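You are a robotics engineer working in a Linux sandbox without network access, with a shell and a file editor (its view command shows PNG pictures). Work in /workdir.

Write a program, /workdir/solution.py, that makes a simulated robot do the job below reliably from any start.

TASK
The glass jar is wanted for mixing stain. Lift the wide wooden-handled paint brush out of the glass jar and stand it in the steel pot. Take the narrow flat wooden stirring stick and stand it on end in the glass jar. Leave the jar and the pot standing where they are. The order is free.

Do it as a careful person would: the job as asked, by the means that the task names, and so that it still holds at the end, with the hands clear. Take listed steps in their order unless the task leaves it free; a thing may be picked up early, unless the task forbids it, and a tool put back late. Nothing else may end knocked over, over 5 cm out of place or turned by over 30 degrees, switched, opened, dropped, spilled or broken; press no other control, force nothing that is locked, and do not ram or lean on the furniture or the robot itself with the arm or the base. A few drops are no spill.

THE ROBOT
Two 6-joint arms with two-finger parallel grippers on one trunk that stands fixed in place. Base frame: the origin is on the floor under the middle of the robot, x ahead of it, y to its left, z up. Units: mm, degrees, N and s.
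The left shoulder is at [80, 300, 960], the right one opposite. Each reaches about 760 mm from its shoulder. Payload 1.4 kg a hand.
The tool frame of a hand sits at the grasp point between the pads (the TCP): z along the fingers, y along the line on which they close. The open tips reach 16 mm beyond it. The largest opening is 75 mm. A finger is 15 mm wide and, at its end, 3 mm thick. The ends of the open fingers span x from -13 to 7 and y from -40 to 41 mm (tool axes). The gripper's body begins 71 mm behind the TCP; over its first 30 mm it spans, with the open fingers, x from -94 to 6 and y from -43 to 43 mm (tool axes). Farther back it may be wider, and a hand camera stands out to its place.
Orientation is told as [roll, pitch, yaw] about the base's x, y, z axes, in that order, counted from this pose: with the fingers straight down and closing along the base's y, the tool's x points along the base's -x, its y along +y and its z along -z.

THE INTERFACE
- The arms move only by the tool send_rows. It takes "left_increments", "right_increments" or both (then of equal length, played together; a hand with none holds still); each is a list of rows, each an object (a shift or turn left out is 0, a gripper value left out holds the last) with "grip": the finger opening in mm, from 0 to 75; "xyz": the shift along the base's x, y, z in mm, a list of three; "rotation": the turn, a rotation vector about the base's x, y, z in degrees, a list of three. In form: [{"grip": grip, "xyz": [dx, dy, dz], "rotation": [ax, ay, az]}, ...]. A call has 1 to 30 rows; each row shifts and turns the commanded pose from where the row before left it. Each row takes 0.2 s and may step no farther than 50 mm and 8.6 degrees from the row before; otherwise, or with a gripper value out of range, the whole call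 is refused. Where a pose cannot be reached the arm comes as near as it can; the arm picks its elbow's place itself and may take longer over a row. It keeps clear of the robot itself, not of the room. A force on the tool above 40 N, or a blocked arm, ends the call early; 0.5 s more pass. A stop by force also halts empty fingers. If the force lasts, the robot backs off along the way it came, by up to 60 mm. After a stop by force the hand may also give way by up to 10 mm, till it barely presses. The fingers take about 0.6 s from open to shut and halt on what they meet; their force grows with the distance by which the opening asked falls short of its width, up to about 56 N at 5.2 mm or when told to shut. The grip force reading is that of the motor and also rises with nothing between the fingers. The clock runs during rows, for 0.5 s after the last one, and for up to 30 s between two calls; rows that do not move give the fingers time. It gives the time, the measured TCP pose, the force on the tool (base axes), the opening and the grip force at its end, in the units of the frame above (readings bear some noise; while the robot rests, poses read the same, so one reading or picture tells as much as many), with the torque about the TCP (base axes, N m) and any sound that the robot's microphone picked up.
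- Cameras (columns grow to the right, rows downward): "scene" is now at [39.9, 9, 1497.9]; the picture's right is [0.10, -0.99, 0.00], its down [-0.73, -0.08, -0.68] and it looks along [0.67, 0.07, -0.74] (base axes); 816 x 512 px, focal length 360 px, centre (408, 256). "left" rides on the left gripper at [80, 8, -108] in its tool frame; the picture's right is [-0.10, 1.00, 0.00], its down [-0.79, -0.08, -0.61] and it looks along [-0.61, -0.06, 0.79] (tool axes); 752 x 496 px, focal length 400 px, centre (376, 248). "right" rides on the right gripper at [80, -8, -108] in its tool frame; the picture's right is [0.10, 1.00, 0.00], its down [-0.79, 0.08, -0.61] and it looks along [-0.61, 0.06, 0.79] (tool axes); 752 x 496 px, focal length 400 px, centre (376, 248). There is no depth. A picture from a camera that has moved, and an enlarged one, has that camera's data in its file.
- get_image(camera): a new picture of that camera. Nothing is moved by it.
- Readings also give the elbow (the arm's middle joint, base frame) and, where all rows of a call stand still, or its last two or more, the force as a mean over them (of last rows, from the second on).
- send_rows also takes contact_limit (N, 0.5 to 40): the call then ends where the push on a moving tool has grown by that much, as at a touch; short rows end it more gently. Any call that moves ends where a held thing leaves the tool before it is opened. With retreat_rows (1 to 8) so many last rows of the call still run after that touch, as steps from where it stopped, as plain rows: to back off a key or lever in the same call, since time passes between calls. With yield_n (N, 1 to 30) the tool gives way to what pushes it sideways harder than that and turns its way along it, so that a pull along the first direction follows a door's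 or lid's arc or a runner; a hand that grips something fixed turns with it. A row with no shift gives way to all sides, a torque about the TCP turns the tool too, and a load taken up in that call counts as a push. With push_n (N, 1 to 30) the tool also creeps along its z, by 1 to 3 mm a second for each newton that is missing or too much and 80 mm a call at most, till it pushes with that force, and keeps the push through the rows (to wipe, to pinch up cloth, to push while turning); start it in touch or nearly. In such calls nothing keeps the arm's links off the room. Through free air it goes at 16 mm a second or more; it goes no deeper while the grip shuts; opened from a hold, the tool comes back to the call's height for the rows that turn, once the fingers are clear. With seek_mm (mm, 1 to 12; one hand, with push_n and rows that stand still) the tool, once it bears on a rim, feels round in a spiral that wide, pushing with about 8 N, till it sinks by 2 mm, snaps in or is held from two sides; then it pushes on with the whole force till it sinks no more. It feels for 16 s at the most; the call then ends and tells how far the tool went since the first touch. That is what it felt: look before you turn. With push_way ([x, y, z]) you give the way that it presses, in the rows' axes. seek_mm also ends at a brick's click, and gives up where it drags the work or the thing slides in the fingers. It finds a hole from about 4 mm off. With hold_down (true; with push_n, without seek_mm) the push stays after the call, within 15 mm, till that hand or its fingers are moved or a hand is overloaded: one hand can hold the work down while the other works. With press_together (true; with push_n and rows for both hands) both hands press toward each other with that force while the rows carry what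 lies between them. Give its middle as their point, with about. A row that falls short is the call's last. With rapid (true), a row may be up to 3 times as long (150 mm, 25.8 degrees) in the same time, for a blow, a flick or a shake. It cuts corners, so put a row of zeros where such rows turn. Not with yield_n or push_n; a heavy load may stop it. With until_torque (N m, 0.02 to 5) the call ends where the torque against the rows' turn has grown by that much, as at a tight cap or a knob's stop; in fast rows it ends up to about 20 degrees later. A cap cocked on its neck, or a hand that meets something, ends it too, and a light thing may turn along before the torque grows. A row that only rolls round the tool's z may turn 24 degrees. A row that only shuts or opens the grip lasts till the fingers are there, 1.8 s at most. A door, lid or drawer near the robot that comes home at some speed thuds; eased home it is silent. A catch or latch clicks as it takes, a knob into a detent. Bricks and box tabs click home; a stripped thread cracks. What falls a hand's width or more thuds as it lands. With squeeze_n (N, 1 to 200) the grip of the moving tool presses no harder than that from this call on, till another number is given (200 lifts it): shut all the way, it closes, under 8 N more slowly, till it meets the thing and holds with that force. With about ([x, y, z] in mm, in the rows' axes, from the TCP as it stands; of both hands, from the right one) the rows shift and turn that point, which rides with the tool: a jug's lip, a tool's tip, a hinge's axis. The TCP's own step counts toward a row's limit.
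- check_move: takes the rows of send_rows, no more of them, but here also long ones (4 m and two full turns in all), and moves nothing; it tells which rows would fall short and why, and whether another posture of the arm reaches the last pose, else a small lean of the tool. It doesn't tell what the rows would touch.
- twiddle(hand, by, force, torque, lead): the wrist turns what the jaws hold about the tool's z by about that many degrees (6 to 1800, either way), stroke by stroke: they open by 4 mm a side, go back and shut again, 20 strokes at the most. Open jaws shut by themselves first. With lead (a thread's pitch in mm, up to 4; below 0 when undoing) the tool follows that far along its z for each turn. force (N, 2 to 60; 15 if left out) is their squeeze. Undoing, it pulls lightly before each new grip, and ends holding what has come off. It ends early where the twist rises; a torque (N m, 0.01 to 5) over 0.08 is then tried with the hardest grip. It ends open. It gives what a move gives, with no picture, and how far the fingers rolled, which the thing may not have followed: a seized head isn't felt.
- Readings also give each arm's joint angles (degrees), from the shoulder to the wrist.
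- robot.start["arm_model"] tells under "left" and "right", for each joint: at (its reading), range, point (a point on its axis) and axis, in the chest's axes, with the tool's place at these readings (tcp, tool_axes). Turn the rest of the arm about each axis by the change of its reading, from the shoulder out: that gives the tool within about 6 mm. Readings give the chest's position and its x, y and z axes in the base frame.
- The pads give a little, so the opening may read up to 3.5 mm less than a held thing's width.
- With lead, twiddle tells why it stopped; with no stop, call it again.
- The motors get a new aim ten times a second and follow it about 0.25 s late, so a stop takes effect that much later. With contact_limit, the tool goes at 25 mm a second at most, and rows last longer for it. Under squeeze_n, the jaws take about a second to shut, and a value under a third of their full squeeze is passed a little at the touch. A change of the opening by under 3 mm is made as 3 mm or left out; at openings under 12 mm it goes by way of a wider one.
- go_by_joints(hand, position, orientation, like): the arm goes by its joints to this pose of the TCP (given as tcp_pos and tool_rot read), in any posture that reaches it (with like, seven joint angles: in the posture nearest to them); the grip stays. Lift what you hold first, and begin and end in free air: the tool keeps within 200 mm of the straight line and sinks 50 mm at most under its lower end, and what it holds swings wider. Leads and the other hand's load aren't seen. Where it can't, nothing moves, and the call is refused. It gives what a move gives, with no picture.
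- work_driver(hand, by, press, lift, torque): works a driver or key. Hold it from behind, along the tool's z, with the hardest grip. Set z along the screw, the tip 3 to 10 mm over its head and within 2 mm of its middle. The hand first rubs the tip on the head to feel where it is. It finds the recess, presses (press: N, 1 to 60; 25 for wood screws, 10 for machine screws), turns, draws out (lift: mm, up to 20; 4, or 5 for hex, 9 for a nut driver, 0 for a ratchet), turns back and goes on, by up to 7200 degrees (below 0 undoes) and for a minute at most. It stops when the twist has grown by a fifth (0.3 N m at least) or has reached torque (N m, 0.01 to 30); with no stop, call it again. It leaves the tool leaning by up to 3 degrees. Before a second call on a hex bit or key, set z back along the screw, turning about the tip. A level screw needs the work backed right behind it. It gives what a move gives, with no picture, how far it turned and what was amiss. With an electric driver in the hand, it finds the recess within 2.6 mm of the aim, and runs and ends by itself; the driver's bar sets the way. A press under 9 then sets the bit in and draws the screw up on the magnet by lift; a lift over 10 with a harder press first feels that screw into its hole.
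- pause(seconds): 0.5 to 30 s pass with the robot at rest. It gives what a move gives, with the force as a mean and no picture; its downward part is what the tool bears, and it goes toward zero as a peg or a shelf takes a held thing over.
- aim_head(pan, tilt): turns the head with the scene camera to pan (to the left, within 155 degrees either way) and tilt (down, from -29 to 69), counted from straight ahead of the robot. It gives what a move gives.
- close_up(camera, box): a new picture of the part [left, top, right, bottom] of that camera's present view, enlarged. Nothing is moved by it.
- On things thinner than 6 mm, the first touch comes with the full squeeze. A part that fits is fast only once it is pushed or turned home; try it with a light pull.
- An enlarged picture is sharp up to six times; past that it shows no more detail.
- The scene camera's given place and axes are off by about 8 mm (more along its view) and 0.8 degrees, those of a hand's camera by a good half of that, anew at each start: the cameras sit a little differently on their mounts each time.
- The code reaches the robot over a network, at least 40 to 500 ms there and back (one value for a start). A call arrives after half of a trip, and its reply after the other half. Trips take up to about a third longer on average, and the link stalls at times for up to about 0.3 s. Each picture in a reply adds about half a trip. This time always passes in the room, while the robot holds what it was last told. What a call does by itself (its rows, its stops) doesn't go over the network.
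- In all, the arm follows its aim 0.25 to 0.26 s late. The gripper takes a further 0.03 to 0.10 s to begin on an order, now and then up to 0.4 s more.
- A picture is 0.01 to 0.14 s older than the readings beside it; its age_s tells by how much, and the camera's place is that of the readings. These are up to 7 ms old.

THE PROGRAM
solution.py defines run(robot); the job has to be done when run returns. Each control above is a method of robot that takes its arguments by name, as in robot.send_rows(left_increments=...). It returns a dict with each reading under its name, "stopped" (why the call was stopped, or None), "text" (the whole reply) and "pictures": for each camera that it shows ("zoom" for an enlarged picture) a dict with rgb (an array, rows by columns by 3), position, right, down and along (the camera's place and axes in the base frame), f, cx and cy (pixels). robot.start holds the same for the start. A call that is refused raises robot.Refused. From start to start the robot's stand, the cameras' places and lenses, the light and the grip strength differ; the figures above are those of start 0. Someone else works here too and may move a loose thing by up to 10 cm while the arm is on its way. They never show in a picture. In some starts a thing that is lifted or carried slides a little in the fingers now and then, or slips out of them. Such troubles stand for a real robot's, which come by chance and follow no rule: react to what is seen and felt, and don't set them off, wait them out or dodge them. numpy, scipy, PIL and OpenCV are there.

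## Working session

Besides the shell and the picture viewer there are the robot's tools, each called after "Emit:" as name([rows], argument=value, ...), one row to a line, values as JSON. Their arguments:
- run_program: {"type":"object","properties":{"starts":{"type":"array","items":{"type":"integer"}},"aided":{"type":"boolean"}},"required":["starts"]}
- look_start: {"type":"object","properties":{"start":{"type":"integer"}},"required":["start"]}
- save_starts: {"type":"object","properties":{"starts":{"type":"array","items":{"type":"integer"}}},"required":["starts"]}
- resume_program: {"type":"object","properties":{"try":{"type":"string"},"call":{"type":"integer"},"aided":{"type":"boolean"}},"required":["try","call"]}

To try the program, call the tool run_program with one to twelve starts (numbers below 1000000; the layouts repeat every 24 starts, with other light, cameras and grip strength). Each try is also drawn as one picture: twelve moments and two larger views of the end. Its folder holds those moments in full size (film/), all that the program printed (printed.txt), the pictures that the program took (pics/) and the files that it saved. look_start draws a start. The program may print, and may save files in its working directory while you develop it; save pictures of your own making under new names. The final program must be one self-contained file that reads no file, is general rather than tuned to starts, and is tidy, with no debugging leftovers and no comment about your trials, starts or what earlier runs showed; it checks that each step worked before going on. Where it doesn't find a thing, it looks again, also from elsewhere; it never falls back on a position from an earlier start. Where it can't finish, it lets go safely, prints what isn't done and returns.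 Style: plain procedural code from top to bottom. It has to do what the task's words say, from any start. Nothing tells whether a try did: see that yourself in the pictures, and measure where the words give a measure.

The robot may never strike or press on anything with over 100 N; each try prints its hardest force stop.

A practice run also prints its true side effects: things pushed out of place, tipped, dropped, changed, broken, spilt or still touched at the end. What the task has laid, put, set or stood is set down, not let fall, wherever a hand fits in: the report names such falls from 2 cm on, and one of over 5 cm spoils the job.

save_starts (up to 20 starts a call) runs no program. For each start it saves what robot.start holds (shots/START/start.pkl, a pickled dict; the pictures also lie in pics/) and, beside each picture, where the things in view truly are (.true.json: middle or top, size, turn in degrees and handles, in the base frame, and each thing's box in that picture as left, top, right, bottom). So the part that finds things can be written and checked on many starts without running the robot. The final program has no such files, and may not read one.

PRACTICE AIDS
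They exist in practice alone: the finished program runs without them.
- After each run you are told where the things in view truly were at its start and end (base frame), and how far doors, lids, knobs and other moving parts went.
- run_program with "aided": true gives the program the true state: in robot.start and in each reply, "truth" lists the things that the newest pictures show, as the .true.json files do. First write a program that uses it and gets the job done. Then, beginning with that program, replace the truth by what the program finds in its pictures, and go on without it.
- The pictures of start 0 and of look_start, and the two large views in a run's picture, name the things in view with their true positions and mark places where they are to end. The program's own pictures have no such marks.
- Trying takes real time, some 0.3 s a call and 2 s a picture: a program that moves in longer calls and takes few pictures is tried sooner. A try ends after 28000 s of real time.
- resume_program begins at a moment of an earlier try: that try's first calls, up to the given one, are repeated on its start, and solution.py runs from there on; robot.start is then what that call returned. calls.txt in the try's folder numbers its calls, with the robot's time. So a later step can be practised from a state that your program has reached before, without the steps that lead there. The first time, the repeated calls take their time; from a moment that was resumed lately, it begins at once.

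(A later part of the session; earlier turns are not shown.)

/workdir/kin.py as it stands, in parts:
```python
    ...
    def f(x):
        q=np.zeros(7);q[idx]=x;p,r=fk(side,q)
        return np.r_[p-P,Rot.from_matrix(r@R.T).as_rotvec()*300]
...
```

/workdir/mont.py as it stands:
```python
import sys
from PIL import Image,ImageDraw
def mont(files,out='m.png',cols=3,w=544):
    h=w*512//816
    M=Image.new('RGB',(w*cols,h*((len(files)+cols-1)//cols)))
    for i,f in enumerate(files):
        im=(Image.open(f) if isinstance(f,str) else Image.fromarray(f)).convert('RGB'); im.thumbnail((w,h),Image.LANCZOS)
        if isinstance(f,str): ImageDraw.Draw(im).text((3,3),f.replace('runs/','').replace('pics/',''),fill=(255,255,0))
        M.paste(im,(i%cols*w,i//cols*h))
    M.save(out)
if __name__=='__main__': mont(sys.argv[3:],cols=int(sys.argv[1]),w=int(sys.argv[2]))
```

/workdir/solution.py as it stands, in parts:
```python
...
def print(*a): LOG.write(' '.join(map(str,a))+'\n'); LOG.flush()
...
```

Emit:
run_program(starts=[1,2,3,4,5,6,7,8], aided=true)

```text
start 1: the program ran to its end; ended at 88 s after 53 calls; force stops 0; side effects: none; picture: runs/006_start1/film.png
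truly, at the start (base frame, mm): stain brush middle [550.0, 80.0, 959.0], turned -90.0 degrees; stick pot middle [550.0, -80.0, 915.0], turned -90.0 degrees; stir stick middle [525.0, -80.0, 975.0], turned -90.0 degrees; brush jar middle [550.0, 80.0, 905.0], turned -90.0 degrees; toe kick block middle [685.0, 240.0, 869.0], turned -90.0 degrees; drawer liner panel middle [710.0, -340.0, 856.0], turned -90.0 degrees; staple gun middle [730.0, -200.0, 894.0], turned -82.0 degrees; staple gun lever middle [729.0, -200.0, 967.0], turned to -0.0 degrees (shut 0.0, open 19.0); wall cleat middle [675.0, 530.0, 869.0], turned -88.0 degrees; felted display panel middle [710.0, -40.0, 859.0], turned -92.0 degrees; shelf pin rail middle [810.0, 230.0, 859.0], turned -87.0 degrees; screw gun plug middle [780.0, -535.0, 853.0], turned 110.0 degrees
truly, at the end (base frame, mm): stain brush middle [549.0, -74.0, 959.0], turned -78.0 degrees; stick pot middle [550.0, -80.0, 915.0], turned -90.0 degrees; stir stick middle [525.0, 83.0, 978.0], turned -39.0 degrees; brush jar middle [550.0, 80.0, 905.0], turned -90.0 degrees; staple gun lever middle [729.0, -200.0, 967.0], turned to -0.0 degrees (shut 0.0, open 19.0); nail middle [695.0, 290.0, 898.0], slid to 0.0 (shut 0.0, open 14.0); staple gun middle [730.0, -200.0, 894.0], turned -82.0 degrees; nail middle [695.0, 190.0, 898.0], slid to 0.0 (shut 0.0, open 14.0); toe kick block middle [685.0, 240.0, 869.0], turned -90.0 degrees; drawer liner panel middle [710.0, -340.0, 856.0], turned -90.0 degrees; felted display panel middle [710.0, -40.0, 859.0], turned -92.0 degrees; wall cleat middle [675.0, 530.0, 869.0], turned -88.0 degrees
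truly, parts that move: staple gun lever turns from 0 (shut) to 19 (open) degrees: -0 at the start, -0 to -0 on the way, -0 at the end; nail slides from 0 (shut) to 14 (open) mm: 0 at the start, 0 to 0 on the way, 0 at the end

start 2: the program ran to its end; ended at 105 s after 54 calls; force stops 0; side effects: none; picture: runs/006_start2/film.png
truly, at the start (base frame, mm): stain brush middle [600.0, 130.0, 959.0], turned -90.0 degrees; stick pot middle [600.0, -30.0, 915.0], turned -90.0 degrees; stir stick middle [575.0, -30.0, 975.0], turned -90.0 degrees; brush jar middle [600.0, 130.0, 905.0], turned -90.0 degrees; toe kick block middle [735.0, 290.0, 869.0], turned -90.0 degrees; drawer liner panel middle [760.0, -290.0, 856.0], turned -90.0 degrees; staple gun middle [780.0, -150.0, 894.0], turned -82.0 degrees; staple gun lever middle [779.0, -150.0, 967.0], turned to -0.0 degrees (shut 0.0, open 19.0); wall cleat middle [725.0, 580.0, 869.0], turned -88.0 degrees
truly, at the end (base frame, mm): stain brush middle [622.0, 135.0, 958.0], turned -74.0 degrees; stick pot middle [599.0, -35.0, 915.0], turned -98.0 degrees; stir stick middle [608.0, 156.0, 972.0], turned -53.0 degrees; brush jar middle [600.0, 130.0, 905.0], turned -90.0 degrees; nail middle [745.0, 240.0, 898.0], slid to 0.0 (shut 0.0, open 14.0); toe kick block middle [735.0, 290.0, 869.0], turned -90.0 degrees; nail middle [745.0, 340.0, 898.0], slid to 0.0 (shut 0.0, open 14.0); staple gun lever middle [779.0, -150.0, 967.0], turned to -0.0 degrees (shut 0.0, open 19.0); staple gun middle [780.0, -150.0, 894.0], turned -82.0 degrees; drawer liner panel middle [760.0, -290.0, 856.0], turned -90.0 degrees
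truly, parts that move: staple gun lever turns from 0 (shut) to 19 (open) degrees: -0 at the start, -0 to -0 on the way, -0 at the end; nail slides from 0 (shut) to 14 (open) mm: 0 at the start, 0 to 0 on the way, 0 at the end

start 3: the program ran to its end; ended at 101 s after 53 calls; force stops 0; side effects: none; picture: runs/006_start3/film.png
truly, at the start (base frame, mm): stain brush middle [600.0, 80.0, 959.0], turned -90.0 degrees; stick pot middle [600.0, -80.0, 915.0], turned -90.0 degrees; stir stick middle [575.0, -80.0, 975.0], turned -90.0 degrees; brush jar middle [600.0, 80.0, 905.0], turned -90.0 degrees; toe kick block middle [735.0, 240.0, 869.0], turned -90.0 degrees; drawer liner panel middle [760.0, -340.0, 856.0], turned -90.0 degrees; staple gun middle [780.0, -200.0, 894.0], turned -82.0 degrees; wall cleat middle [725.0, 530.0, 869.0], turned -88.0 degrees; staple gun lever middle [779.0, -200.0, 967.0], turned to -0.0 degrees (shut 0.0, open 19.0); felted display panel middle [760.0, -40.0, 859.0], turned -92.0 degrees
truly, at the end (base frame, mm): stain brush middle [622.0, 87.0, 957.0], turned -72.0 degrees; stick pot middle [600.0, -80.0, 915.0], turned -90.0 degrees; stir stick middle [622.0, 71.0, 975.0], turned -49.0 degrees; brush jar middle [600.0, 80.0, 905.0], turned -90.0 degrees; nail middle [745.0, 290.0, 898.0], slid to 0.0 (shut 0.0, open 14.0); nail middle [745.0, 190.0, 898.0], slid to 0.0 (shut 0.0, open 14.0); toe kick block middle [735.0, 240.0, 869.0], turned -90.0 degrees; staple gun lever middle [779.0, -200.0, 967.0], turned to -0.0 degrees (shut 0.0, open 19.0); staple gun middle [780.0, -200.0, 894.0], turned -82.0 degrees; drawer liner panel middle [760.0, -340.0, 856.0], turned -90.0 degrees
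truly, parts that move: staple gun lever turns from 0 (shut) to 19 (open) degrees: -0 at the start, -0 to -0 on the way, -0 at the end; nail slides from 0 (shut) to 14 (open) mm: 0 at the start, 0 to 0 on the way, 0 at the end

start 4: the program ran to its end; ended at 88 s after 54 calls; force stops 0; side effects: none; picture: runs/006_start4/film.png
truly, at the start (base frame, mm): stain brush middle [650.0, 80.0, 959.0], turned -90.0 degrees; stick pot middle [650.0, -80.0, 915.0], turned -90.0 degrees; stir stick middle [625.0, -80.0, 975.0], turned -90.0 degrees; brush jar middle [650.0, 80.0, 905.0], turned -90.0 degrees; toe kick block middle [785.0, 240.0, 869.0], turned -90.0 degrees; drawer liner panel middle [810.0, -340.0, 856.0], turned -90.0 degrees; staple gun middle [830.0, -200.0, 894.0], turned -82.0 degrees; wall cleat middle [775.0, 530.0, 869.0], turned -88.0 degrees
truly, at the end (base frame, mm): stain brush middle [655.0, -85.0, 959.0], turned -82.0 degrees; stick pot middle [650.0, -79.0, 915.0], turned -89.0 degrees; stir stick middle [623.0, 96.0, 967.0], turned -119.0 degrees; brush jar middle [650.0, 80.0, 905.0], turned -90.0 degrees; nail middle [795.0, 290.0, 898.0], slid to 0.0 (shut 0.0, open 14.0); toe kick block middle [785.0, 240.0, 869.0], turned -90.0 degrees; nail middle [795.0, 190.0, 898.0], slid to 0.0 (shut 0.0, open 14.0); staple gun lever middle [829.0, -200.0, 967.0], turned to -0.0 degrees (shut 0.0, open 19.0)
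truly, parts that move: nail slides from 0 (shut) to 14 (open) mm: 0 at the start, 0 to 0 on the way, 0 at the end; staple gun lever turns from 0 (shut) to 19 (open) degrees: -0 at the start, -0 to -0 on the way, -0 at the end

start 5: the program ran to its end; ended at 103 s after 53 calls; force stops 0; side effects: none; picture: runs/006_start5/film.png
truly, at the start (base frame, mm): stain brush middle [550.0, 80.0, 959.0], turned -90.0 degrees; stick pot middle [550.0, -80.0, 915.0], turned -90.0 degrees; stir stick middle [525.0, -80.0, 975.0], turned -90.0 degrees; brush jar middle [550.0, 80.0, 905.0], turned -90.0 degrees; toe kick block middle [685.0, 240.0, 869.0], turned -90.0 degrees; drawer liner panel middle [710.0, -340.0, 856.0], turned -90.0 degrees; staple gun middle [730.0, -200.0, 894.0], turned -82.0 degrees; staple gun lever middle [729.0, -200.0, 967.0], turned to -0.0 degrees (shut 0.0, open 19.0); wall cleat middle [675.0, 530.0, 869.0], turned -88.0 degrees; felted display panel middle [710.0, -40.0, 859.0], turned -92.0 degrees; shelf pin rail middle [810.0, 230.0, 859.0], turned -87.0 degrees; screw gun plug middle [780.0, -535.0, 853.0], turned 110.0 degrees
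truly, at the end (base frame, mm): stain brush middle [554.0, -79.0, 959.0], turned -78.0 degrees; stick pot middle [550.0, -80.0, 915.0], turned -90.0 degrees; stir stick middle [523.0, 96.0, 967.0], turned -119.0 degrees; brush jar middle [550.0, 80.0, 905.0], turned -90.0 degrees; nail middle [695.0, 290.0, 898.0], slid to 0.0 (shut 0.0, open 14.0); nail middle [695.0, 190.0, 898.0], slid to 0.0 (shut 0.0, open 14.0); toe kick block middle [685.0, 240.0, 869.0], turned -90.0 degrees; staple gun lever middle [729.0, -200.0, 967.0], turned to -0.0 degrees (shut 0.0, open 19.0); staple gun middle [730.0, -200.0, 894.0], turned -82.0 degrees; drawer liner panel middle [710.0, -340.0, 856.0], turned -90.0 degrees; wall cleat middle [675.0, 530.0, 869.0], turned -88.0 degrees; felted display panel middle [710.0, -40.0, 859.0], turned -92.0 degrees; shelf pin rail middle [810.0, 230.0, 859.0], turned -87.0 degrees
truly, parts that move: staple gun lever turns from 0 (shut) to 19 (open) degrees: -0 at the start, -0 to -0 on the way, -0 at the end; nail slides from 0 (shut) to 14 (open) mm: 0 at the start, 0 to 0 on the way, 0 at the end

start 6: the program ran to its end; ended at 91 s after 53 calls; force stops 0; side effects: none; picture: runs/006_start6/film.png
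truly, at the start (base frame, mm): stain brush middle [600.0, 130.0, 959.0], turned -90.0 degrees; stick pot middle [600.0, -30.0, 915.0], turned -90.0 degrees; stir stick middle [575.0, -30.0, 975.0], turned -90.0 degrees; brush jar middle [600.0, 130.0, 905.0], turned -90.0 degrees; toe kick block middle [735.0, 290.0, 869.0], turned -90.0 degrees; drawer liner panel middle [760.0, -290.0, 856.0], turned -90.0 degrees; staple gun middle [780.0, -150.0, 894.0], turned -82.0 degrees; staple gun lever middle [779.0, -150.0, 967.0], turned to -0.0 degrees (shut 0.0, open 19.0); wall cleat middle [725.0, 580.0, 869.0], turned -88.0 degrees
truly, at the end (base frame, mm): stain brush middle [602.0, -38.0, 959.0], turned -75.0 degrees; stick pot middle [600.0, -30.0, 915.0], turned -90.0 degrees; stir stick middle [570.0, 136.0, 967.0], turned -102.0 degrees; brush jar middle [600.0, 130.0, 905.0], turned -90.0 degrees; nail middle [745.0, 240.0, 898.0], slid to 0.0 (shut 0.0, open 14.0); toe kick block middle [735.0, 290.0, 869.0], turned -90.0 degrees; nail middle [745.0, 340.0, 898.0], slid to 0.0 (shut 0.0, open 14.0); staple gun lever middle [779.0, -150.0, 967.0], turned to -0.0 degrees (shut 0.0, open 19.0); staple gun middle [780.0, -150.0, 894.0], turned -82.0 degrees; drawer liner panel middle [760.0, -290.0, 856.0], turned -90.0 degrees
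truly, parts that move: staple gun lever turns from 0 (shut) to 19 (open) degrees: -0 at the start, -0 to -0 on the way, -0 at the end; nail slides from 0 (shut) to 14 (open) mm: 0 at the start, 0 to 0 on the way, 0 at the end

start 7: the program ran to its end; ended at 99 s after 52 calls; force stops 0; side effects: none; picture: runs/006_start7/film.png
truly, at the start (base frame, mm): stain brush middle [600.0, 80.0, 959.0], turned -90.0 degrees; stick pot middle [600.0, -80.0, 915.0], turned -90.0 degrees; stir stick middle [575.0, -80.0, 975.0], turned -90.0 degrees; brush jar middle [600.0, 80.0, 905.0], turned -90.0 degrees; toe kick block middle [735.0, 240.0, 869.0], turned -90.0 degrees; drawer liner panel middle [760.0, -340.0, 856.0], turned -90.0 degrees; staple gun middle [780.0, -200.0, 894.0], turned -82.0 degrees; wall cleat middle [725.0, 530.0, 869.0], turned -88.0 degrees; staple gun lever middle [779.0, -200.0, 967.0], turned to -0.0 degrees (shut 0.0, open 19.0); felted display panel middle [760.0, -40.0, 859.0], turned -92.0 degrees
truly, at the end (base frame, mm): stain brush middle [603.0, -79.0, 959.0], turned -80.0 degrees; stick pot middle [600.0, -80.0, 915.0], turned -90.0 degrees; stir stick middle [571.0, 91.0, 967.0], turned -110.0 degrees; brush jar middle [600.0, 80.0, 905.0], turned -90.0 degrees; nail middle [745.0, 290.0, 898.0], slid to 0.0 (shut 0.0, open 14.0); nail middle [745.0, 190.0, 898.0], slid to 0.0 (shut 0.0, open 14.0); toe kick block middle [735.0, 240.0, 869.0], turned -90.0 degrees; staple gun lever middle [779.0, -200.0, 967.0], turned to -0.0 degrees (shut 0.0, open 19.0); staple gun middle [780.0, -200.0, 894.0], turned -82.0 degrees; drawer liner panel middle [760.0, -340.0, 856.0], turned -90.0 degrees
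truly, parts that move: staple gun lever turns from 0 (shut) to 19 (open) degrees: -0 at the start, -0 to -0 on the way, -0 at the end; nail slides from 0 (shut) to 14 (open) mm: 0 at the start, 0 to 0 on the way, 0 at the end

start 8: the program ran to its end; ended at 93 s after 55 calls; force stops 0; side effects: none; picture: runs/006_start8/film.png
truly, at the start (base frame, mm): stain brush middle [650.0, 80.0, 959.0], turned -90.0 degrees; stick pot middle [650.0, -80.0, 915.0], turned -90.0 degrees; stir stick middle [625.0, -80.0, 975.0], turned -90.0 degrees; brush jar middle [650.0, 80.0, 905.0], turned -90.0 degrees; toe kick block middle [785.0, 240.0, 869.0], turned -90.0 degrees; drawer liner panel middle [810.0, -340.0, 856.0], turned -90.0 degrees; staple gun middle [830.0, -200.0, 894.0], turned -82.0 degrees; wall cleat middle [775.0, 530.0, 869.0], turned -88.0 degrees
truly, at the end (base frame, mm): stain brush middle [649.0, -81.0, 959.0], turned -82.0 degrees; stick pot middle [649.0, -83.0, 915.0], turned -92.0 degrees; stir stick middle [621.0, 90.0, 967.0], turned -110.0 degrees; brush jar middle [650.0, 80.0, 905.0], turned -90.0 degrees; staple gun lever middle [829.0, -200.0, 967.0], turned to -0.0 degrees (shut 0.0, open 19.0); nail middle [795.0, 290.0, 898.0], slid to 0.0 (shut 0.0, open 14.0); nail middle [795.0, 190.0, 898.0], slid to 0.0 (shut 0.0, open 14.0); staple gun middle [830.0, -200.0, 894.0], turned -82.0 degrees; toe kick block middle [785.0, 240.0, 869.0], turned -90.0 degrees
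truly, parts that move: nail slides from 0 (shut) to 14 (open) mm: 0 at the start, 0 to 0 on the way, 0 at the end; staple gun lever turns from 0 (shut) to 19 (open) degrees: -0 at the start, -0 to -0 on the way, -0 at the end
```

```bash
cd /workdir; ls runs/006_start2; cat > short.sh <<'E'
sed -E 's/\] \[[-0-9., ]+\] F/] F/; s/\.0([], ])/\1/g' "$@"
E
for s in 2 3; do echo == $s; grep -E -A0 'STOP|right' runs/006_start$s/log.txt | sh short.sh | sed -E 's/stick \[[^]]*\] y\S* t\S* f\S*//' | head -14| cut -c1-230; done; grep -h STOP runs/006_start*/log.txt | cut -c1-150 | sort | uniq -c
```

```text
calls.txt
data.pkl
film
film.png
log.txt
pics
printed.txt
solution.py
== 2
pre t 47.4 right [512.7, 111.7, 1023.5] F [-4.2, -6.4, -0.1] w 74.9 0 | brush [600, 130, 959] y-90 t0 f854  [600, 130] [599, -35]
pre2 t 50.4 right [561, 121.9, 1025.6] F [-4.3, -3.7, -0.6] w 74.9 0.1 | brush [600, 130, 959] y-90 t0 f854  [600, 130] [599, -35]
at t 53.2 right [602.3, 130.1, 1023.9] F [-11.1, -9.4, -0.3] w 74.9 0 | brush [600, 130, 959] y-90 t0 f854  [600, 130] [599, -35]
shut t 55.9 right [602.9, 130.4, 1024.4] F [-3.7, -4.9, 1.2] w 0 42.8 | brush [623, 131, 957] y-87 t14 f853  [600, 130] [599, -35]
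lift1 t 58.1 right [605.1, 132.6, 1065.7] F [9.4, 10, 0.9] w 0 42.3 | brush [623, 131, 957] y-87 t14 f853  [600, 130] [599, -35]
lift2 t 60.9 right [604.9, 132.8, 1145] F [-5.9, -4.4, -5.2] w 0 41.6 | brush [623, 131, 957] y-87 t14 f853  [600, 130] [599, -35]
  STOP None ['right hand out of reach, approached as far as the arm can: row 6 (row 6: the arm is stretched; short by 15 mm and 0 degrees)']
over t 67.6 right [598.5, -36.6, 1293.2] F [-0.4, -0.1, -0.4] w 0 42.2 | brush [623, 131, 957] y-87 t14 f853  [600, 130] [599, -35]
  STOP None ['right hand out of reach, approached as far as the arm can: row 3 (row 3: the arm is stretched; short by 8 mm and 0 degrees)']
over2 t 69.2 right [589.2, -69.3, 1323.7] F [-1.6, -0.7, 0.1] w 0 42.4 | brush [623, 131, 957] y-87 t14 f853  [600, 130] [599, -35]
  STOP None ['right hand out of reach, approached as far as the arm can: row 1 (row 1: the arm is stretched; short by 7 mm and 0 degrees)']
over2 t 70.3 right [591.1, -70.9, 1322.5] F [3.1, 2.2, 0.2] w 0 42.1 | brush [623, 131, 957] y-87 t14 f853  [600, 130] [599, -35]
in t 73 right [584.9, -73.4, 1282.2] F [-5, -1.3, -4.5] w 0 41.9 | brush [623, 131, 957] y-87 t14 f853  [600, 130] [599, -35]
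in2 t 74.3 right [590.1, -70.6, 1284.1] F [-5.3, -1.7, -3.4] w 0 42 | brush [623, 131, 957] y-87 t14 f853  [600, 130] [599, -35]
== 3
pre t 44.8 right [511.3, 60.8, 1023.9] F [-4.5, -4.7, 0.8] w 75 0 | brush [600, 80, 959] y-90 t0 f854  [600, 80] [600, -80]
pre2 t 47.7 right [560.7, 72.6, 1024.8] F [-3.4, -2.1, -0.2] w 75 0.1 | brush [600, 80, 959] y-90 t0 f854  [600, 80] [600, -80]
at t 50.2 right [602.8, 79.5, 1022.9] F [-5.6, -4.2, -0.3] w 75 0 | brush [600, 80, 959] y-90 t0 f854  [600, 80] [600, -80]
shut t 52.5 right [603.2, 79.7, 1023.4] F [-3.6, -4.1, 0.2] w 20.9 54.9 | brush [600, 82, 959] y-90 t1 f854  [600, 80] [600, -80]
lift1 t 54.8 right [605.9, 81.7, 1057.1] F [-0.1, 0.2, -2.6] w 15.5 55.3 | brush [600, 87, 965] y-81 t2 f859  [600, 80] [600, -80]
  STOP stopped in row 6 (right hand): the held thing left the tool; the commanded pose is now the measured one []
lift2 t 57.3 right [604.4, 80.4, 1123.5] F [0.5, -0.4, -0.1] w 0 35.2 | brush [603, 86, 959] y-76 t0 f854  [600, 80] [600, -80]
over t 64.1 right [602.1, -78.6, 1266.2] F [-1.7, 0.3, -2.7] w 0 34.6 | brush [603, 86, 959] y-76 t0 f854  [600, 80] [600, -80]
  STOP None ['right hand out of reach, approached as far as the arm can: row 6 (row 6: the arm is stretched; short by 7 mm and 0 degrees)']
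over2 t 66.2 right [594.8, -161, 1346] F [-3.4, 1.1, -3.6] w 0 34.9 | brush [603, 86, 959] y-76 t0 f854  [600, 80] [600, -80]
  STOP None ['right hand out of reach, approached as far as the arm can: row 1 (row 1: the arm is stretched; short by 6 mm and 0 degrees)']
over2 t 67.2 right [592.9, -163.3, 1348.5] F [-3, -0.3, -1.1] w 0 34.6 | brush [603, 86, 959] y-76 t0 f854  [600, 80] [600, -80]
in t 69.8 right [600.6, -162.1, 1285.9] F [6.2, 2.7, 5.1] w 0 34.6 | brush [603, 86, 959] y-76 t0 f854  [600, 80] [600, -80]
in2 t 71.4 right [590.8, -163.9, 1307.7] F [2.9, 1.3, 0.8] w 0 34.8 | brush [603, 86, 959] y-76 t0 f854  [600, 80] [600, -80]
      1   STOP None ['right hand out of reach, approached as far as the arm can: row 1 (row 1: the arm is stretched; short by 6.0 mm and 0.0 degrees)']
      1   STOP None ['right hand out of reach, approached as far as the arm can: row 1 (row 1: the arm is stretched; short by 7.0 mm and 0.0 degrees)']
      1   STOP None ['right hand out of reach, approached as far as the arm can: row 3 (row 3: the arm is stretched; short by 8.0 mm and 0.0 degrees)']
      1   STOP None ['right hand out of reach, approached as far as the arm can: row 6 (row 6: the arm is stretched; short by 15.0 mm and 0.0 degrees)']
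      1   STOP None ['right hand out of reach, approached as far as the arm can: row 6 (row 6: the arm is stretched; short by 7.0 mm and 0.0 degrees)']
      1   STOP stopped in row 6 (right hand): the held thing left the tool; the commanded pose is now the measured one []
```

```bash
cd /workdir; for s in 1 2 3 4 5 6 7 8; do echo == $s; grep -E '^(at|shut|lift2|park|over2|down) .* left' runs/006_start$s/log.txt | sh short.sh | sed -E 's/brush \[[^]]*\] y\S* t\S* f\S*//; s/F \[[^]]*\]//; s/ t [0-9.]+ left//' | cut -c1-130 | awk '!s[$1]++' | grep -E '^(shut|lift2|over2)'; grep -E '^(shut|lift2|over2) .* right' runs/006_start$s/log.txt | sh short.sh | sed -E 's/stick \[[^]]*\] y\S* t\S* f\S*//; s/F \[[^]]*\]//; s/ t [0-9.]+ right//' | awk '!s[$1]++' ; done; python3 mont.py 4 408 $(for s in 1 2 3 4 5 6 7 8; do ls runs/006_start$s/pics/*_right.png | sed -n 3p;  ls runs/006_start$s/pics/*_left.png | sed -n 3p; done)
```

```text
== 1
shut [509.4, -83.2, 1049.8]  w 22.3 53.5 |  stick [526, -81, 975] y-85 t16 f854 [550, 80] [550, -80]
lift2 [474, -84.9, 1194.3]  w 22.3 52.9 |  stick [492, -84, 1119] y-84 t17 f998 [550, 80] [550, -80]
over2 [574.2, 61.9, 1186.7]  w 1.4 53.2 |  stick [553, 80, 1103] y-28 t4 f978 [550, 80] [550, -80]
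shut [553.2, 81.4, 1026.1]  w 20.9 53.3 | brush [550, 78, 959] y-90 t1 f854  [550, 80] [550, -80]
lift2 [553.2, 83.6, 1150.8]  w 21.2 52.9 | brush [547, 79, 1081] y-72 t3 f975  [550, 80] [550, -80]
over2 [552.2, -80.1, 1174.3]  w 21.2 52.5 | brush [546, -83, 1107] y-78 t4 f1001  [550, 80] [550, -80]
== 2
shut [557.6, -30, 1050.9]  w 2.8 58.6 |  stick [582, -41, 979] y-9 t13 f854 [600, 130] [600, -33]
lift2 [521.1, -31.3, 1196.4]  w 2.8 59.5 |  stick [547, -40, 1124] y-10 t13 f999 [600, 130] [599, -35]
over2 [599.6, 131.6, 1167.3]  w 2.8 59.2 |  stick [603, 126, 1088] y-18 t4 f963 [600, 130] [599, -35]
shut [602.9, 130.4, 1024.4]  w 0 42.8 | brush [623, 131, 957] y-87 t14 f853  [600, 130] [599, -35]
lift2 [604.9, 132.8, 1145]  w 0 41.6 | brush [623, 131, 957] y-87 t14 f853  [600, 130] [599, -35]
over2 [589.2, -69.3, 1323.7]  w 0 42.4 | brush [623, 131, 957] y-87 t14 f853  [600, 130] [599, -35]
== 3
shut [559.6, -80.6, 1049.1]  w 22 54.7 |  stick [575, -81, 975] y-88 t16 f854 [600, 80] [600, -80]
lift2 [523, -83.1, 1194]  w 22 54.9 |  stick [539, -86, 1119] y-88 t16 f998 [600, 80] [600, -80]
over2 [602.3, 77.8, 1173.6]  w 21.8 54.8 |  stick [598, 81, 1101] y-99 t1 f976 [600, 80] [600, -80]
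shut [603.2, 79.7, 1023.4]  w 20.9 54.9 | brush [600, 82, 959] y-90 t1 f854  [600, 80] [600, -80]
lift2 [604.4, 80.4, 1123.5]  w 0 35.2 | brush [603, 86, 959] y-76 t0 f854  [600, 80] [600, -80]
over2 [594.8, -161, 1346]  w 0 34.9 | brush [603, 86, 959] y-76 t0 f854  [600, 80] [600, -80]
== 4
shut [608.7, -80.1, 1049.4]  w 22.3 56.4 |  stick [627, -76, 976] y-92 t17 f856 [650, 80] [650, -80]
lift2 [572, -81.4, 1197.2]  w 22.3 56.2 |  stick [591, -77, 1124] y-92 t17 f1003 [650, 80] [650, -79]
over2 [649.8, 69.7, 1173.3]  w 22.3 56.3 |  stick [650, 79, 1101] y-104 t5 f975 [650, 80] [650, -79]
shut [653.6, 81.2, 1026.4]  w 17.3 56.1 | brush [649, 83, 960] y-90 t2 f854  [650, 80] [650, -79]
lift2 [653.5, 80, 1170.8]  w 17.3 55.8 | brush [651, 86, 1104] y-72 t3 f998  [650, 80] [650, -79]
over2 [650.9, -80.5, 1166.7]  w 17.3 56.4 | brush [648, -78, 1102] y-82 t3 f996  [650, 80] [650, -79]
== 5
shut [510.1, -80.3, 1047.4]  w 23.1 58.2 |  stick [526, -84, 976] y-87 t16 f854 [550, 80] [550, -81]
lift2 [474.6, -82.1, 1192.3]  w 23.1 58.2 |  stick [491, -86, 1119] y-87 t16 f998 [550, 80] [550, -80]
over2 [552.2, 79.5, 1174.8]  w 23.1 58.1 |  stick [554, 77, 1101] y-100 t1 f976 [550, 80] [550, -80]
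shut [552.3, 81, 1021]  w 20.5 57.6 | brush [550, 81, 959] y-90 t1 f854  [550, 80] [550, -80]
lift2 [554.9, 82.7, 1145.8]  w 20.5 58.4 | brush [551, 85, 1082] y-73 t0 f977  [550, 80] [550, -80]
over2 [550.5, -81.3, 1165.6]  w 20.5 57.8 | brush [547, -79, 1105] y-78 t1 f999  [550, 80] [550, -80]
== 6
shut [559.7, -30.3, 1048]  w 22.3 55.8 |  stick [576, -33, 975] y-88 t17 f854 [600, 130] [600, -30]
lift2 [524.7, -32.7, 1191]  w 22.3 56.1 |  stick [542, -35, 1118] y-88 t17 f997 [600, 130] [600, -30]
over2 [604.5, 127.2, 1173.3]  w 22.3 55.6 |  stick [600, 130, 1100] y-95 t1 f975 [600, 130] [600, -30]
shut [602.6, 131.2, 1022.6]  w 19.7 56 | brush [600, 133, 959] y-90 t1 f854  [600, 130] [600, -30]
lift2 [604.3, 132.1, 1153.6]  w 19.7 56.8 | brush [602, 137, 1090] y-73 t2 f984  [600, 130] [600, -30]
over2 [601.5, -31.7, 1162.8]  w 19.7 55.8 | brush [600, -29, 1101] y-77 t3 f995  [600, 130] [600, -30]
== 7
shut [558.6, -80.6, 1048]  w 22 60.7 |  stick [576, -82, 976] y-90 t16 f854 [600, 80] [600, -80]
lift2 [521.9, -82.8, 1193.9]  w 22 60.1 |  stick [541, -84, 1121] y-89 t16 f1000 [600, 80] [600, -80]
over2 [601, 75.8, 1175.3]  w 22 60.1 |  stick [599, 79, 1102] y-101 t1 f977 [600, 80] [600, -80]
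shut [602.5, 81.1, 1024.9]  w 20.2 59.6 | brush [600, 82, 959] y-90 t1 f854  [600, 80] [600, -80]
lift2 [604.8, 82.9, 1147.7]  w 20.2 59.6 | brush [600, 86, 1081] y-72 t1 f976  [600, 80] [600, -80]
over2 [601.5, -83.4, 1166.4]  w 20.2 60.1 | brush [599, -80, 1102] y-80 t0 f997  [600, 80] [600, -80]
== 8
shut [610.1, -80.4, 1047.3]  w 22.9 59.1 |  stick [626, -86, 976] y-84 t16 f854 [650, 80] [650, -83]
lift2 [573.7, -83.5, 1193.3]  w 22.9 58.6 |  stick [590, -92, 1120] y-84 t16 f999 [650, 80] [650, -83]
over2 [653.2, 80.5, 1172.7]  w 22.7 59.2 |  stick [648, 75, 1100] y-94 t2 f975 [650, 80] [649, -83]
shut [654.8, 80.7, 1024.9]  w 20.9 59 | brush [650, 81, 959] y-90 t1 f854  [650, 80] [650, -83]
lift2 [653.5, 78.7, 1172.4]  w 20.9 58.5 | brush [650, 81, 1105] y-72 t1 f1000  [650, 80] [650, -83]
over2 [650.6, -83.3, 1169.8]  w 20.9 59.6 | brush [647, -84, 1105] y-82 t1 f1000  [650, 80] [650, -83]
```

View /workdir/m.png

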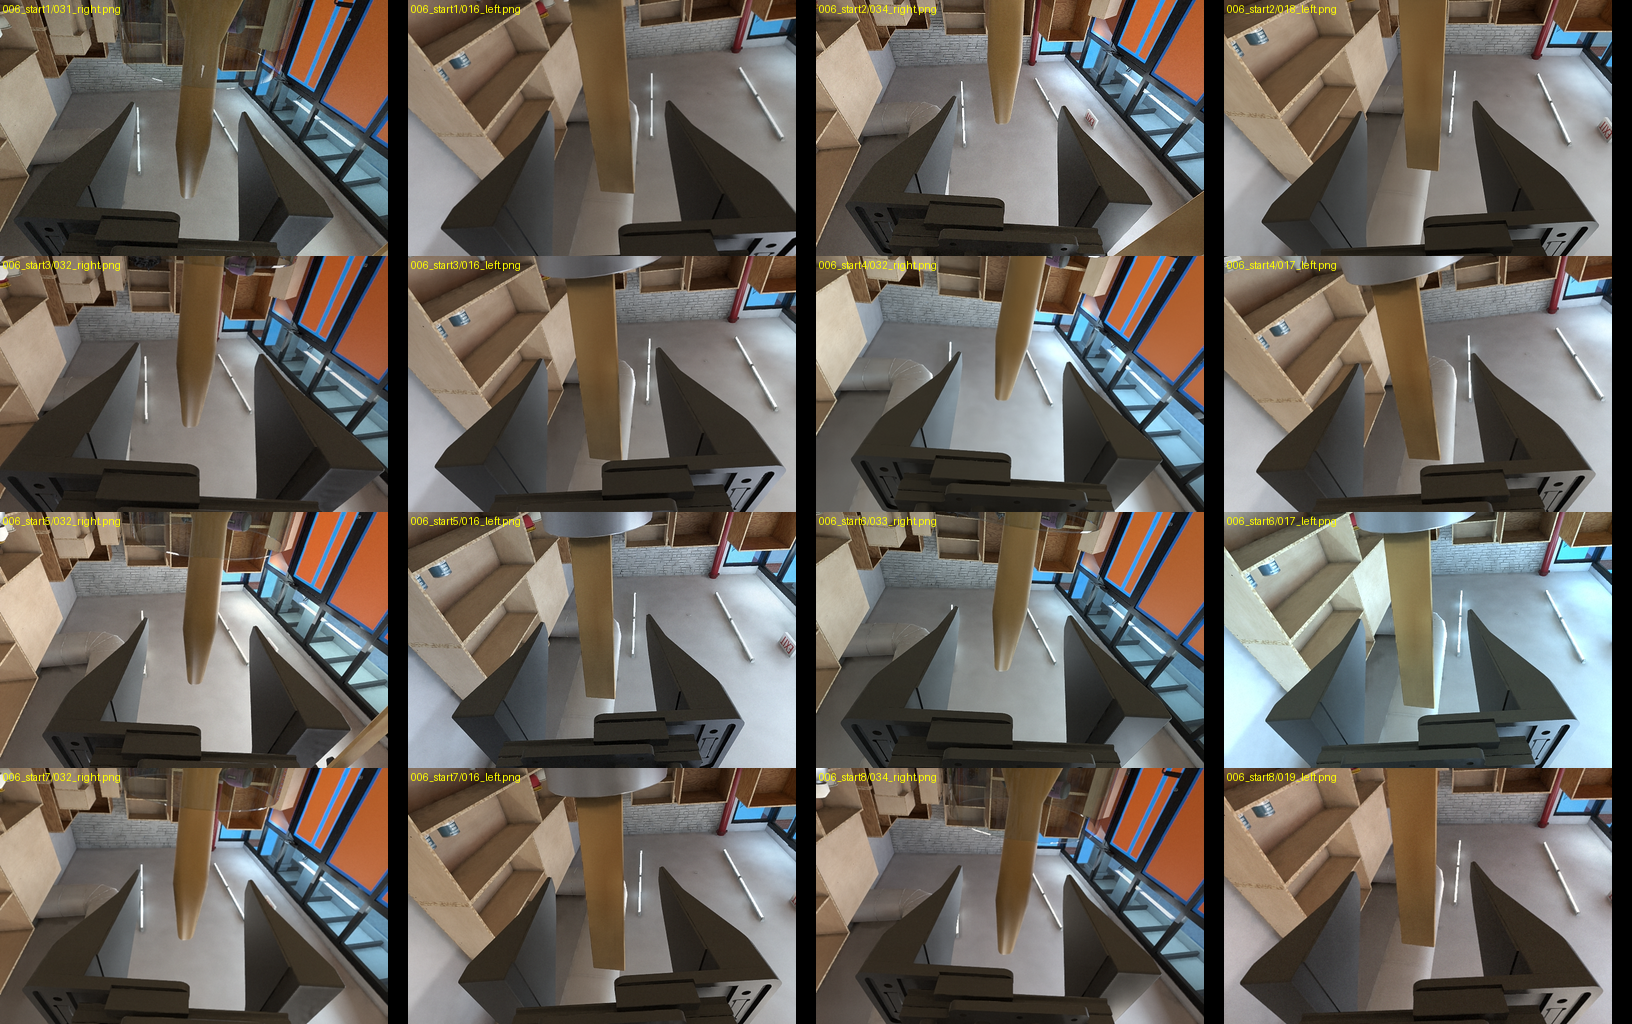

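```bash
cd /workdir; sh short.sh runs/006_start1/log.txt | sed -E 's/brush \[[^]]*\] y\S* t\S* f\S*//; s/F \[[^]]*\]//' | awk 'NR>=4' | cut -c1-110 | grep -v -E '^(pre|at|in|over2|open|away)'; cat > q.py <<'E'
import pickle,numpy as np
for s in range(1,9):
    D=pickle.load(open(f'runs/006_start{s}/data.pkl','rb'))
    from scipy.spatial.transform import Rotation as Rot
    o=[]
    for h in('left','right'):
        d=[d for d in D if d['cam']==h][1]
        R=Rot.from_euler('xyz',d['state'][h+'_tool_rot'],degrees=True).as_matrix()@np.diag([-1.,1,-1])
        o+=[(R.T@(d['pic']['position']-d['state'][h+'_tcp_pos'])).round(1),(R.T@d['pic']['along']).round(3),(R.T@d['pic']['right']).round(2),d['pic']['f']]
    print(s,*o)
E
python3 q.py; python3 mont.py 4 408 $(for s in 1 2 3 4; do ls runs/006_start$s/pics/*_right.png | sed -n 4p;  ls runs/006_start$s/pics/*_left.png | sed -n 4p; done) $(for s in 1 2 3 4 5 6 7 8; do ls runs/006_start$s/pics/*_zoom.png | sed -n 1p; done)
```

```text
shut t 25.6 left [509.4, -83.2, 1049.8]  w 22.3 53.5 |  stick [526, -81, 975] y-85 t16 f854 [550, 80] [550, -8
lift1 t 27.8 left [495.6, -83.7, 1105.6]  w 22.3 53.2 |  stick [513, -80, 1030] y-84 t16 f909 [550, 80] [550, 
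lift2 t 30.3 left [474, -84.9, 1194.3]  w 22.3 52.9 |  stick [492, -84, 1119] y-84 t17 f998 [550, 80] [550, -8
park t 34.8 left [497.3, 242, 1206.3]  w 22.3 53.5 |  stick [492, 246, 1132] y-84 t3 f1007 [550, 80] [550, -80
shut t 46.6 right [553.2, 81.4, 1026.1]  w 20.9 53.3 |  stick [492, 246, 1134] y-84 t3 f1008 [550, 80] [550, -
lift1 t 48.4 right [556.1, 82.3, 1062.9]  w 20.9 53 |  stick [492, 246, 1134] y-84 t3 f1008 [550, 80] [550, -8
lift2 t 50.9 right [553.2, 83.6, 1150.8]  w 21.2 52.9 |  stick [492, 246, 1134] y-84 t3 f1009 [550, 80] [550, 
over t 55.8 right [549.7, -81.2, 1173.9]  w 21.2 52.9 |  stick [492, 247, 1134] y-84 t3 f1009 [550, 80] [550, 
down t 63.9 right [558, -76.7, 1026.3]  w 21.2 53.6 |  stick [492, 247, 1135] y-84 t3 f1010 [550, 80] [550, -8
over t 73.8 left [550.3, 79.5, 1179.3]  w 1.4 53.5 |  stick [528, 98, 1096] y-28 t4 f971 [550, 80] [550, -80]
down t 81.9 left [571.6, 61.6, 1066.1]  w 1.4 53.2 |  stick [552, 78, 982] y-28 t4 f857 [550, 80] [550, -80]
1 [  79.5    8.6 -108.1] [-0.609 -0.06   0.791] [-0.1  1.  -0. ] 400.4 [  79.8   -8.5 -108.4] [-0.609  0.059  0.791] [ 0.1  1.  -0. ] 400.4
2 [  79.7    7.3 -108.1] [-0.611 -0.061  0.789] [-0.1  1.   0. ] 400.4 [  80.1   -8.3 -107.3] [-0.611  0.059  0.79 ] [0.1 1.  0. ] 400.4
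3 [  79.4    7.2 -107.6] [-0.609 -0.06   0.791] [-0.1  1.   0. ] 400.4 [  79.9   -7.9 -106.6] [-0.61   0.058  0.79 ] [0.1 1.  0. ] 400.4
4 [  79.7    8.1 -108.8] [-0.609 -0.058  0.791] [-0.1  1.  -0. ] 400.4 [  79.7   -8.5 -108.3] [-0.608  0.06   0.791] [0.1 1.  0. ] 400.4
5 [  79.6    7.2 -107.9] [-0.609 -0.058  0.791] [-0.1  1.  -0. ] 400.4 [  79.9   -8.  -106.8] [-0.61   0.061  0.79 ] [ 0.1  1.  -0. ] 400.4
6 [  79.5    8.4 -108.2] [-0.611 -0.06   0.789] [-0.1  1.  -0. ] 400.4 [  80.2   -8.8 -108.6] [-0.61   0.061  0.79 ] [ 0.1  1.  -0. ] 400.4
7 [  79.9    8.3 -107.1] [-0.61  -0.06   0.791] [-0.1  1.   0. ] 400.4 [  80.1   -7.1 -108.3] [-0.609  0.061  0.791] [ 0.1  1.  -0. ] 400.4
8 [  79.4    6.9 -108.2] [-0.609 -0.058  0.791] [-0.1  1.  -0. ] 400.4 [  80.1   -7.9 -106.9] [-0.61   0.058  0.791] [0.1 1.  0. ] 400.4
```

View /workdir/m.png

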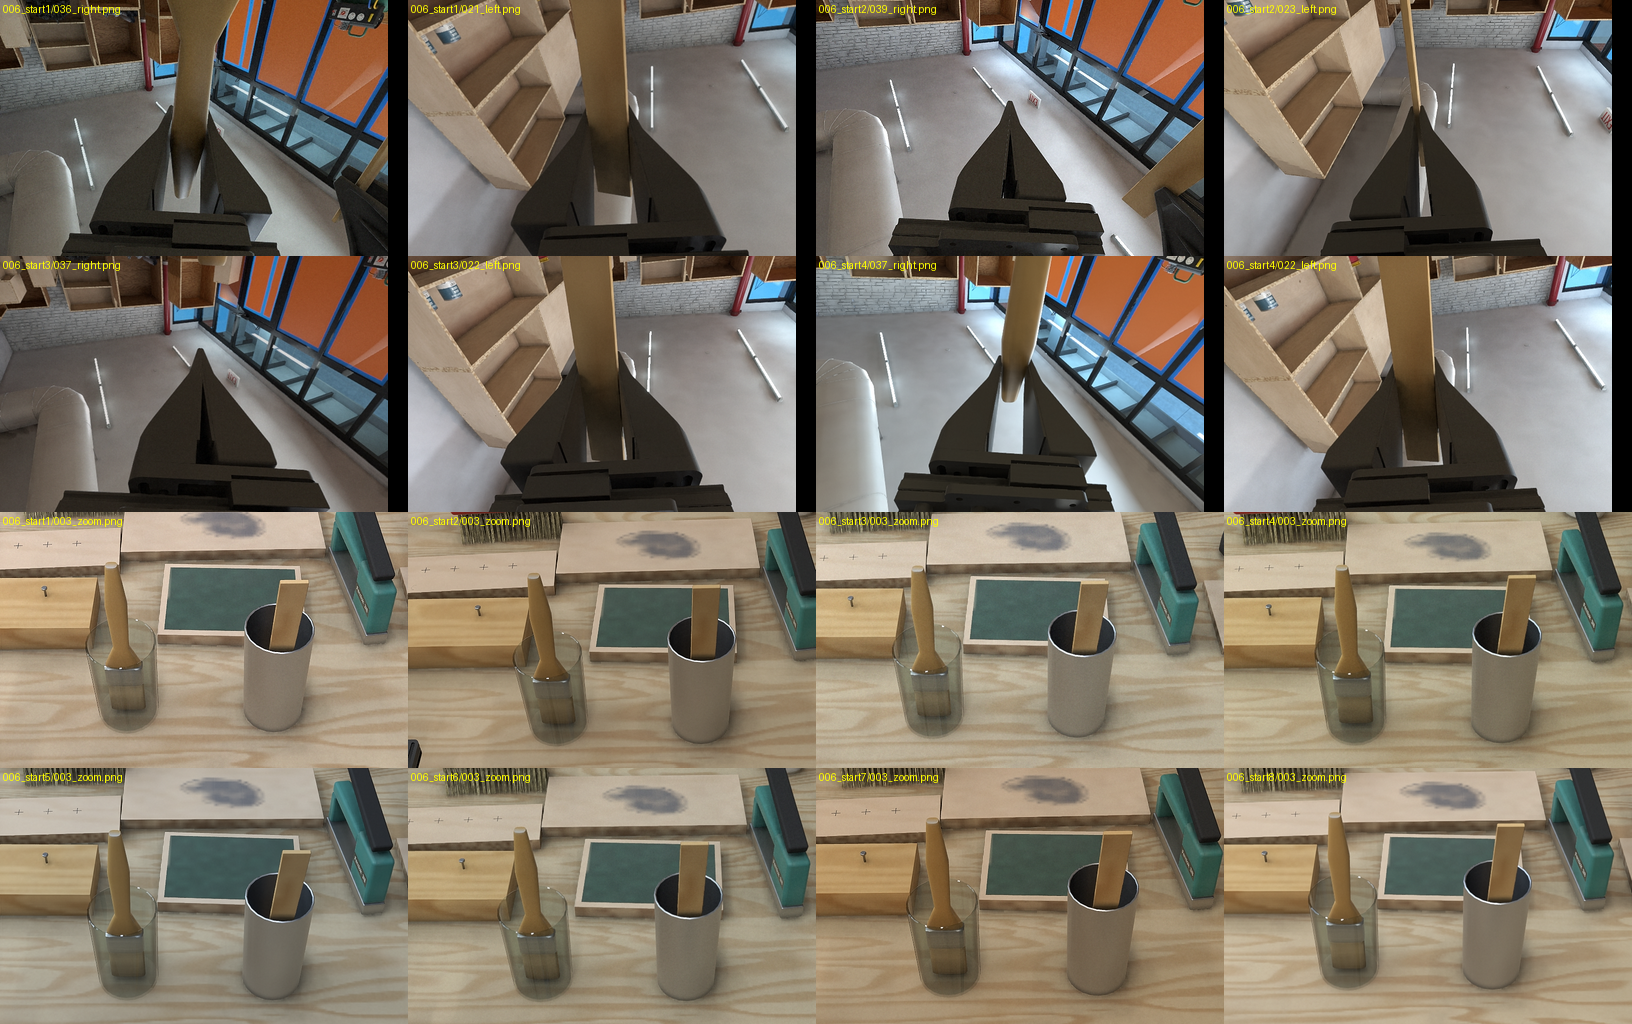

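```bash
cd /workdir
cat > rect.py <<'E'
import json,numpy as np,cv2
from PIL import Image
def load(f):
    p={k:np.array(v) for k,v in json.load(open(f.replace('.png','.json'))).items()};p['rgb']=np.array(Image.open(f).convert('RGB'));return p
def proj(p,X):
    d=X-p['position']; z=d@p['along']
    return np.stack([p['cx']+p['f']*(d@p['right'])/z,p['cy']+p['f']*(d@p['down'])/z],-1)
def rect(p,O,U,V,ur,vr,s=4):
    u,v=np.meshgrid(np.arange(ur[0],ur[1],1/s),np.arange(vr[1],vr[0],-1/s))
    m=proj(p,np.array(O)+u[...,None]*np.array(U)+v[...,None]*np.array(V)).astype(np.float32)
    im=cv2.remap(p['rgb'],m[...,0]-.5,m[...,1]-.5,cv2.INTER_CUBIC)
    for t in range(vr[0]//10*10+10,vr[1],10):
        y=int((vr[1]-t)*s);cv2.line(im,(0,y),(14,y),(255,255,0),1);cv2.putText(im,str(t),(16,y+4),0,.35,(255,255,0))
    for t in range(ur[0]//10*10+10,ur[1],10):
        x=int((t-ur[0])*s);cv2.line(im,(x,0),(x,14),(255,255,0),1);cv2.putText(im,str(t),(x-8,26),0,.35,(255,255,0))
    return im
if __name__=='__main__':
    a=rect(load('runs/004_start0/pics/003_zoom.png'),[650,80,854],[0,-1,0],[0,0,1],(-55,55),(-50,250))
    b=rect(load('runs/004_start0/pics/010_left.png'),[650,80,854],[0,-1,0],[0,0,1],(-55,55),(-50,250))
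    c=rect(load('runs/006_start1/pics/003_zoom.png'),[550,80,854],[0,-1,0],[0,0,1],(-55,55),(-50,250))
    Image.fromarray(np.hstack([a,b,c])).save('m.png')
E
python3 rect.py
```

```text
(no output)
```

View /workdir/m.png

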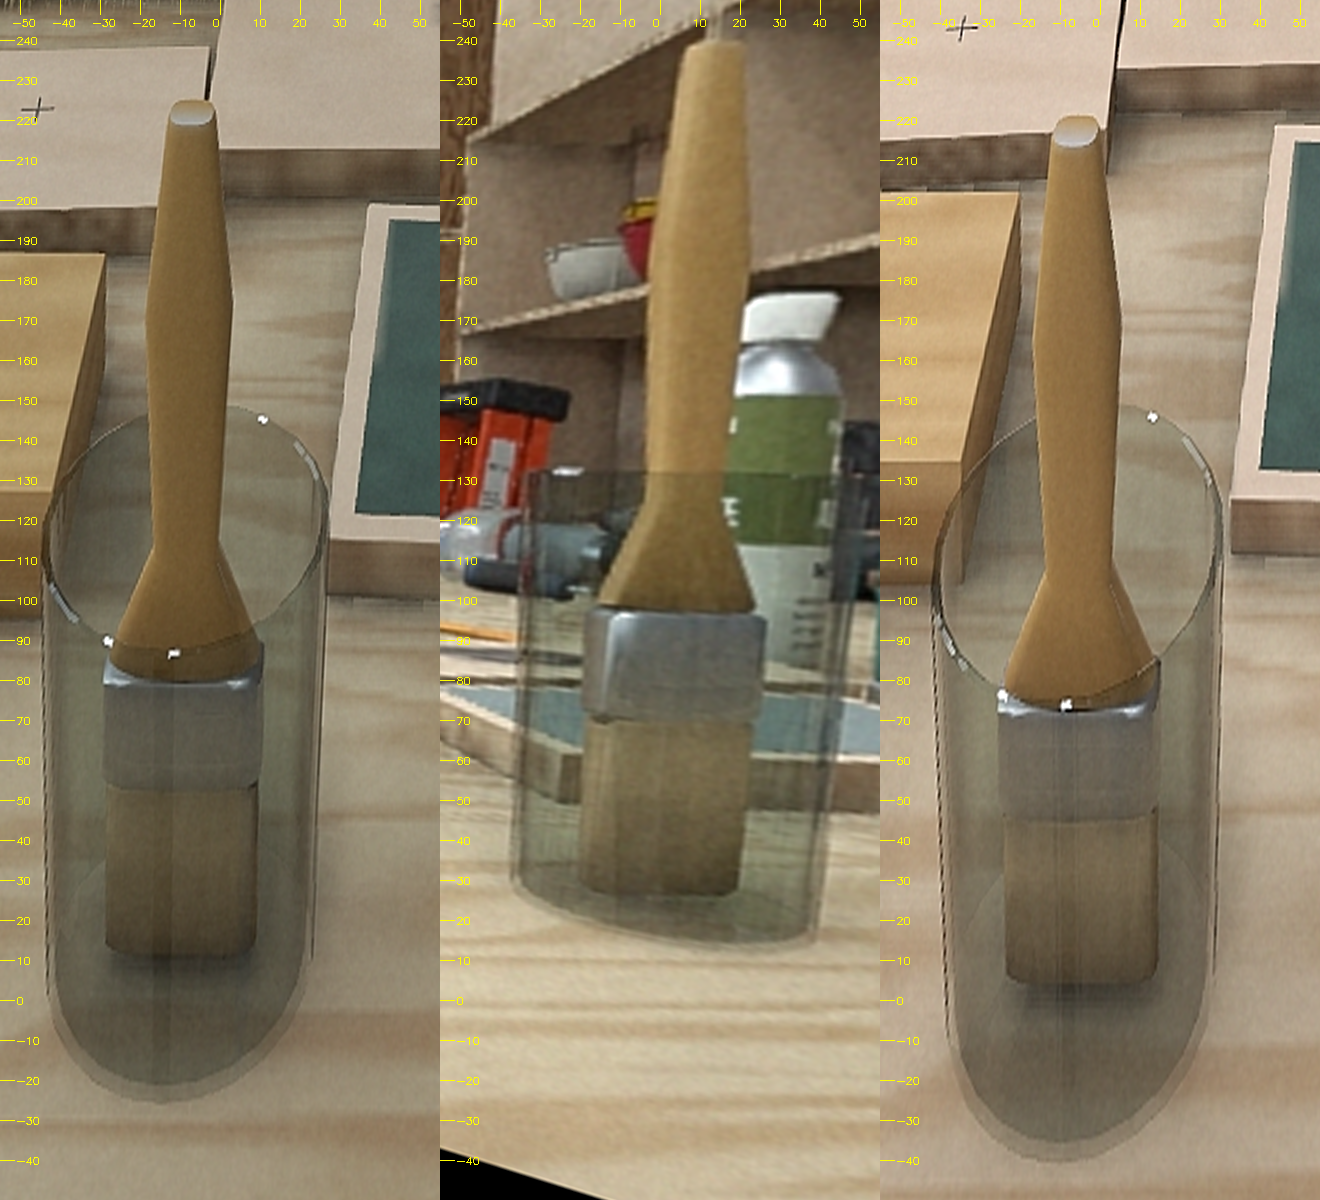

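```bash
cd /workdir; python3 - <<'E'
import numpy as np,cv2
from PIL import Image
fs=['runs/006_start5/pics/016_left.png','runs/006_start7/pics/032_right.png']
o=[]
for f in fs:
    im=np.array(Image.open(f).convert('RGB'))[150:450,150:630]
    im=(255*(im/255.)**.6).astype(np.uint8)
    im=cv2.resize(im,None,fx=2.4,fy=2.4,interpolation=cv2.INTER_CUBIC)
    for t in range(150,630,20):
        x=int((t-150)*2.4);cv2.line(im,(x,0),(x,8),(255,255,0));cv2.putText(im,str(t),(x-12,20),0,.35,(255,255,0))
    for t in range(160,450,20):
        y=int((t-150)*2.4);cv2.line(im,(0,y),(8,y),(255,255,0));cv2.putText(im,str(t),(10,y+4),0,.35,(255,255,0))
    o.append(im)
Image.fromarray(np.vstack(o)).save('m.png')
E
```

```text
(no output)
```

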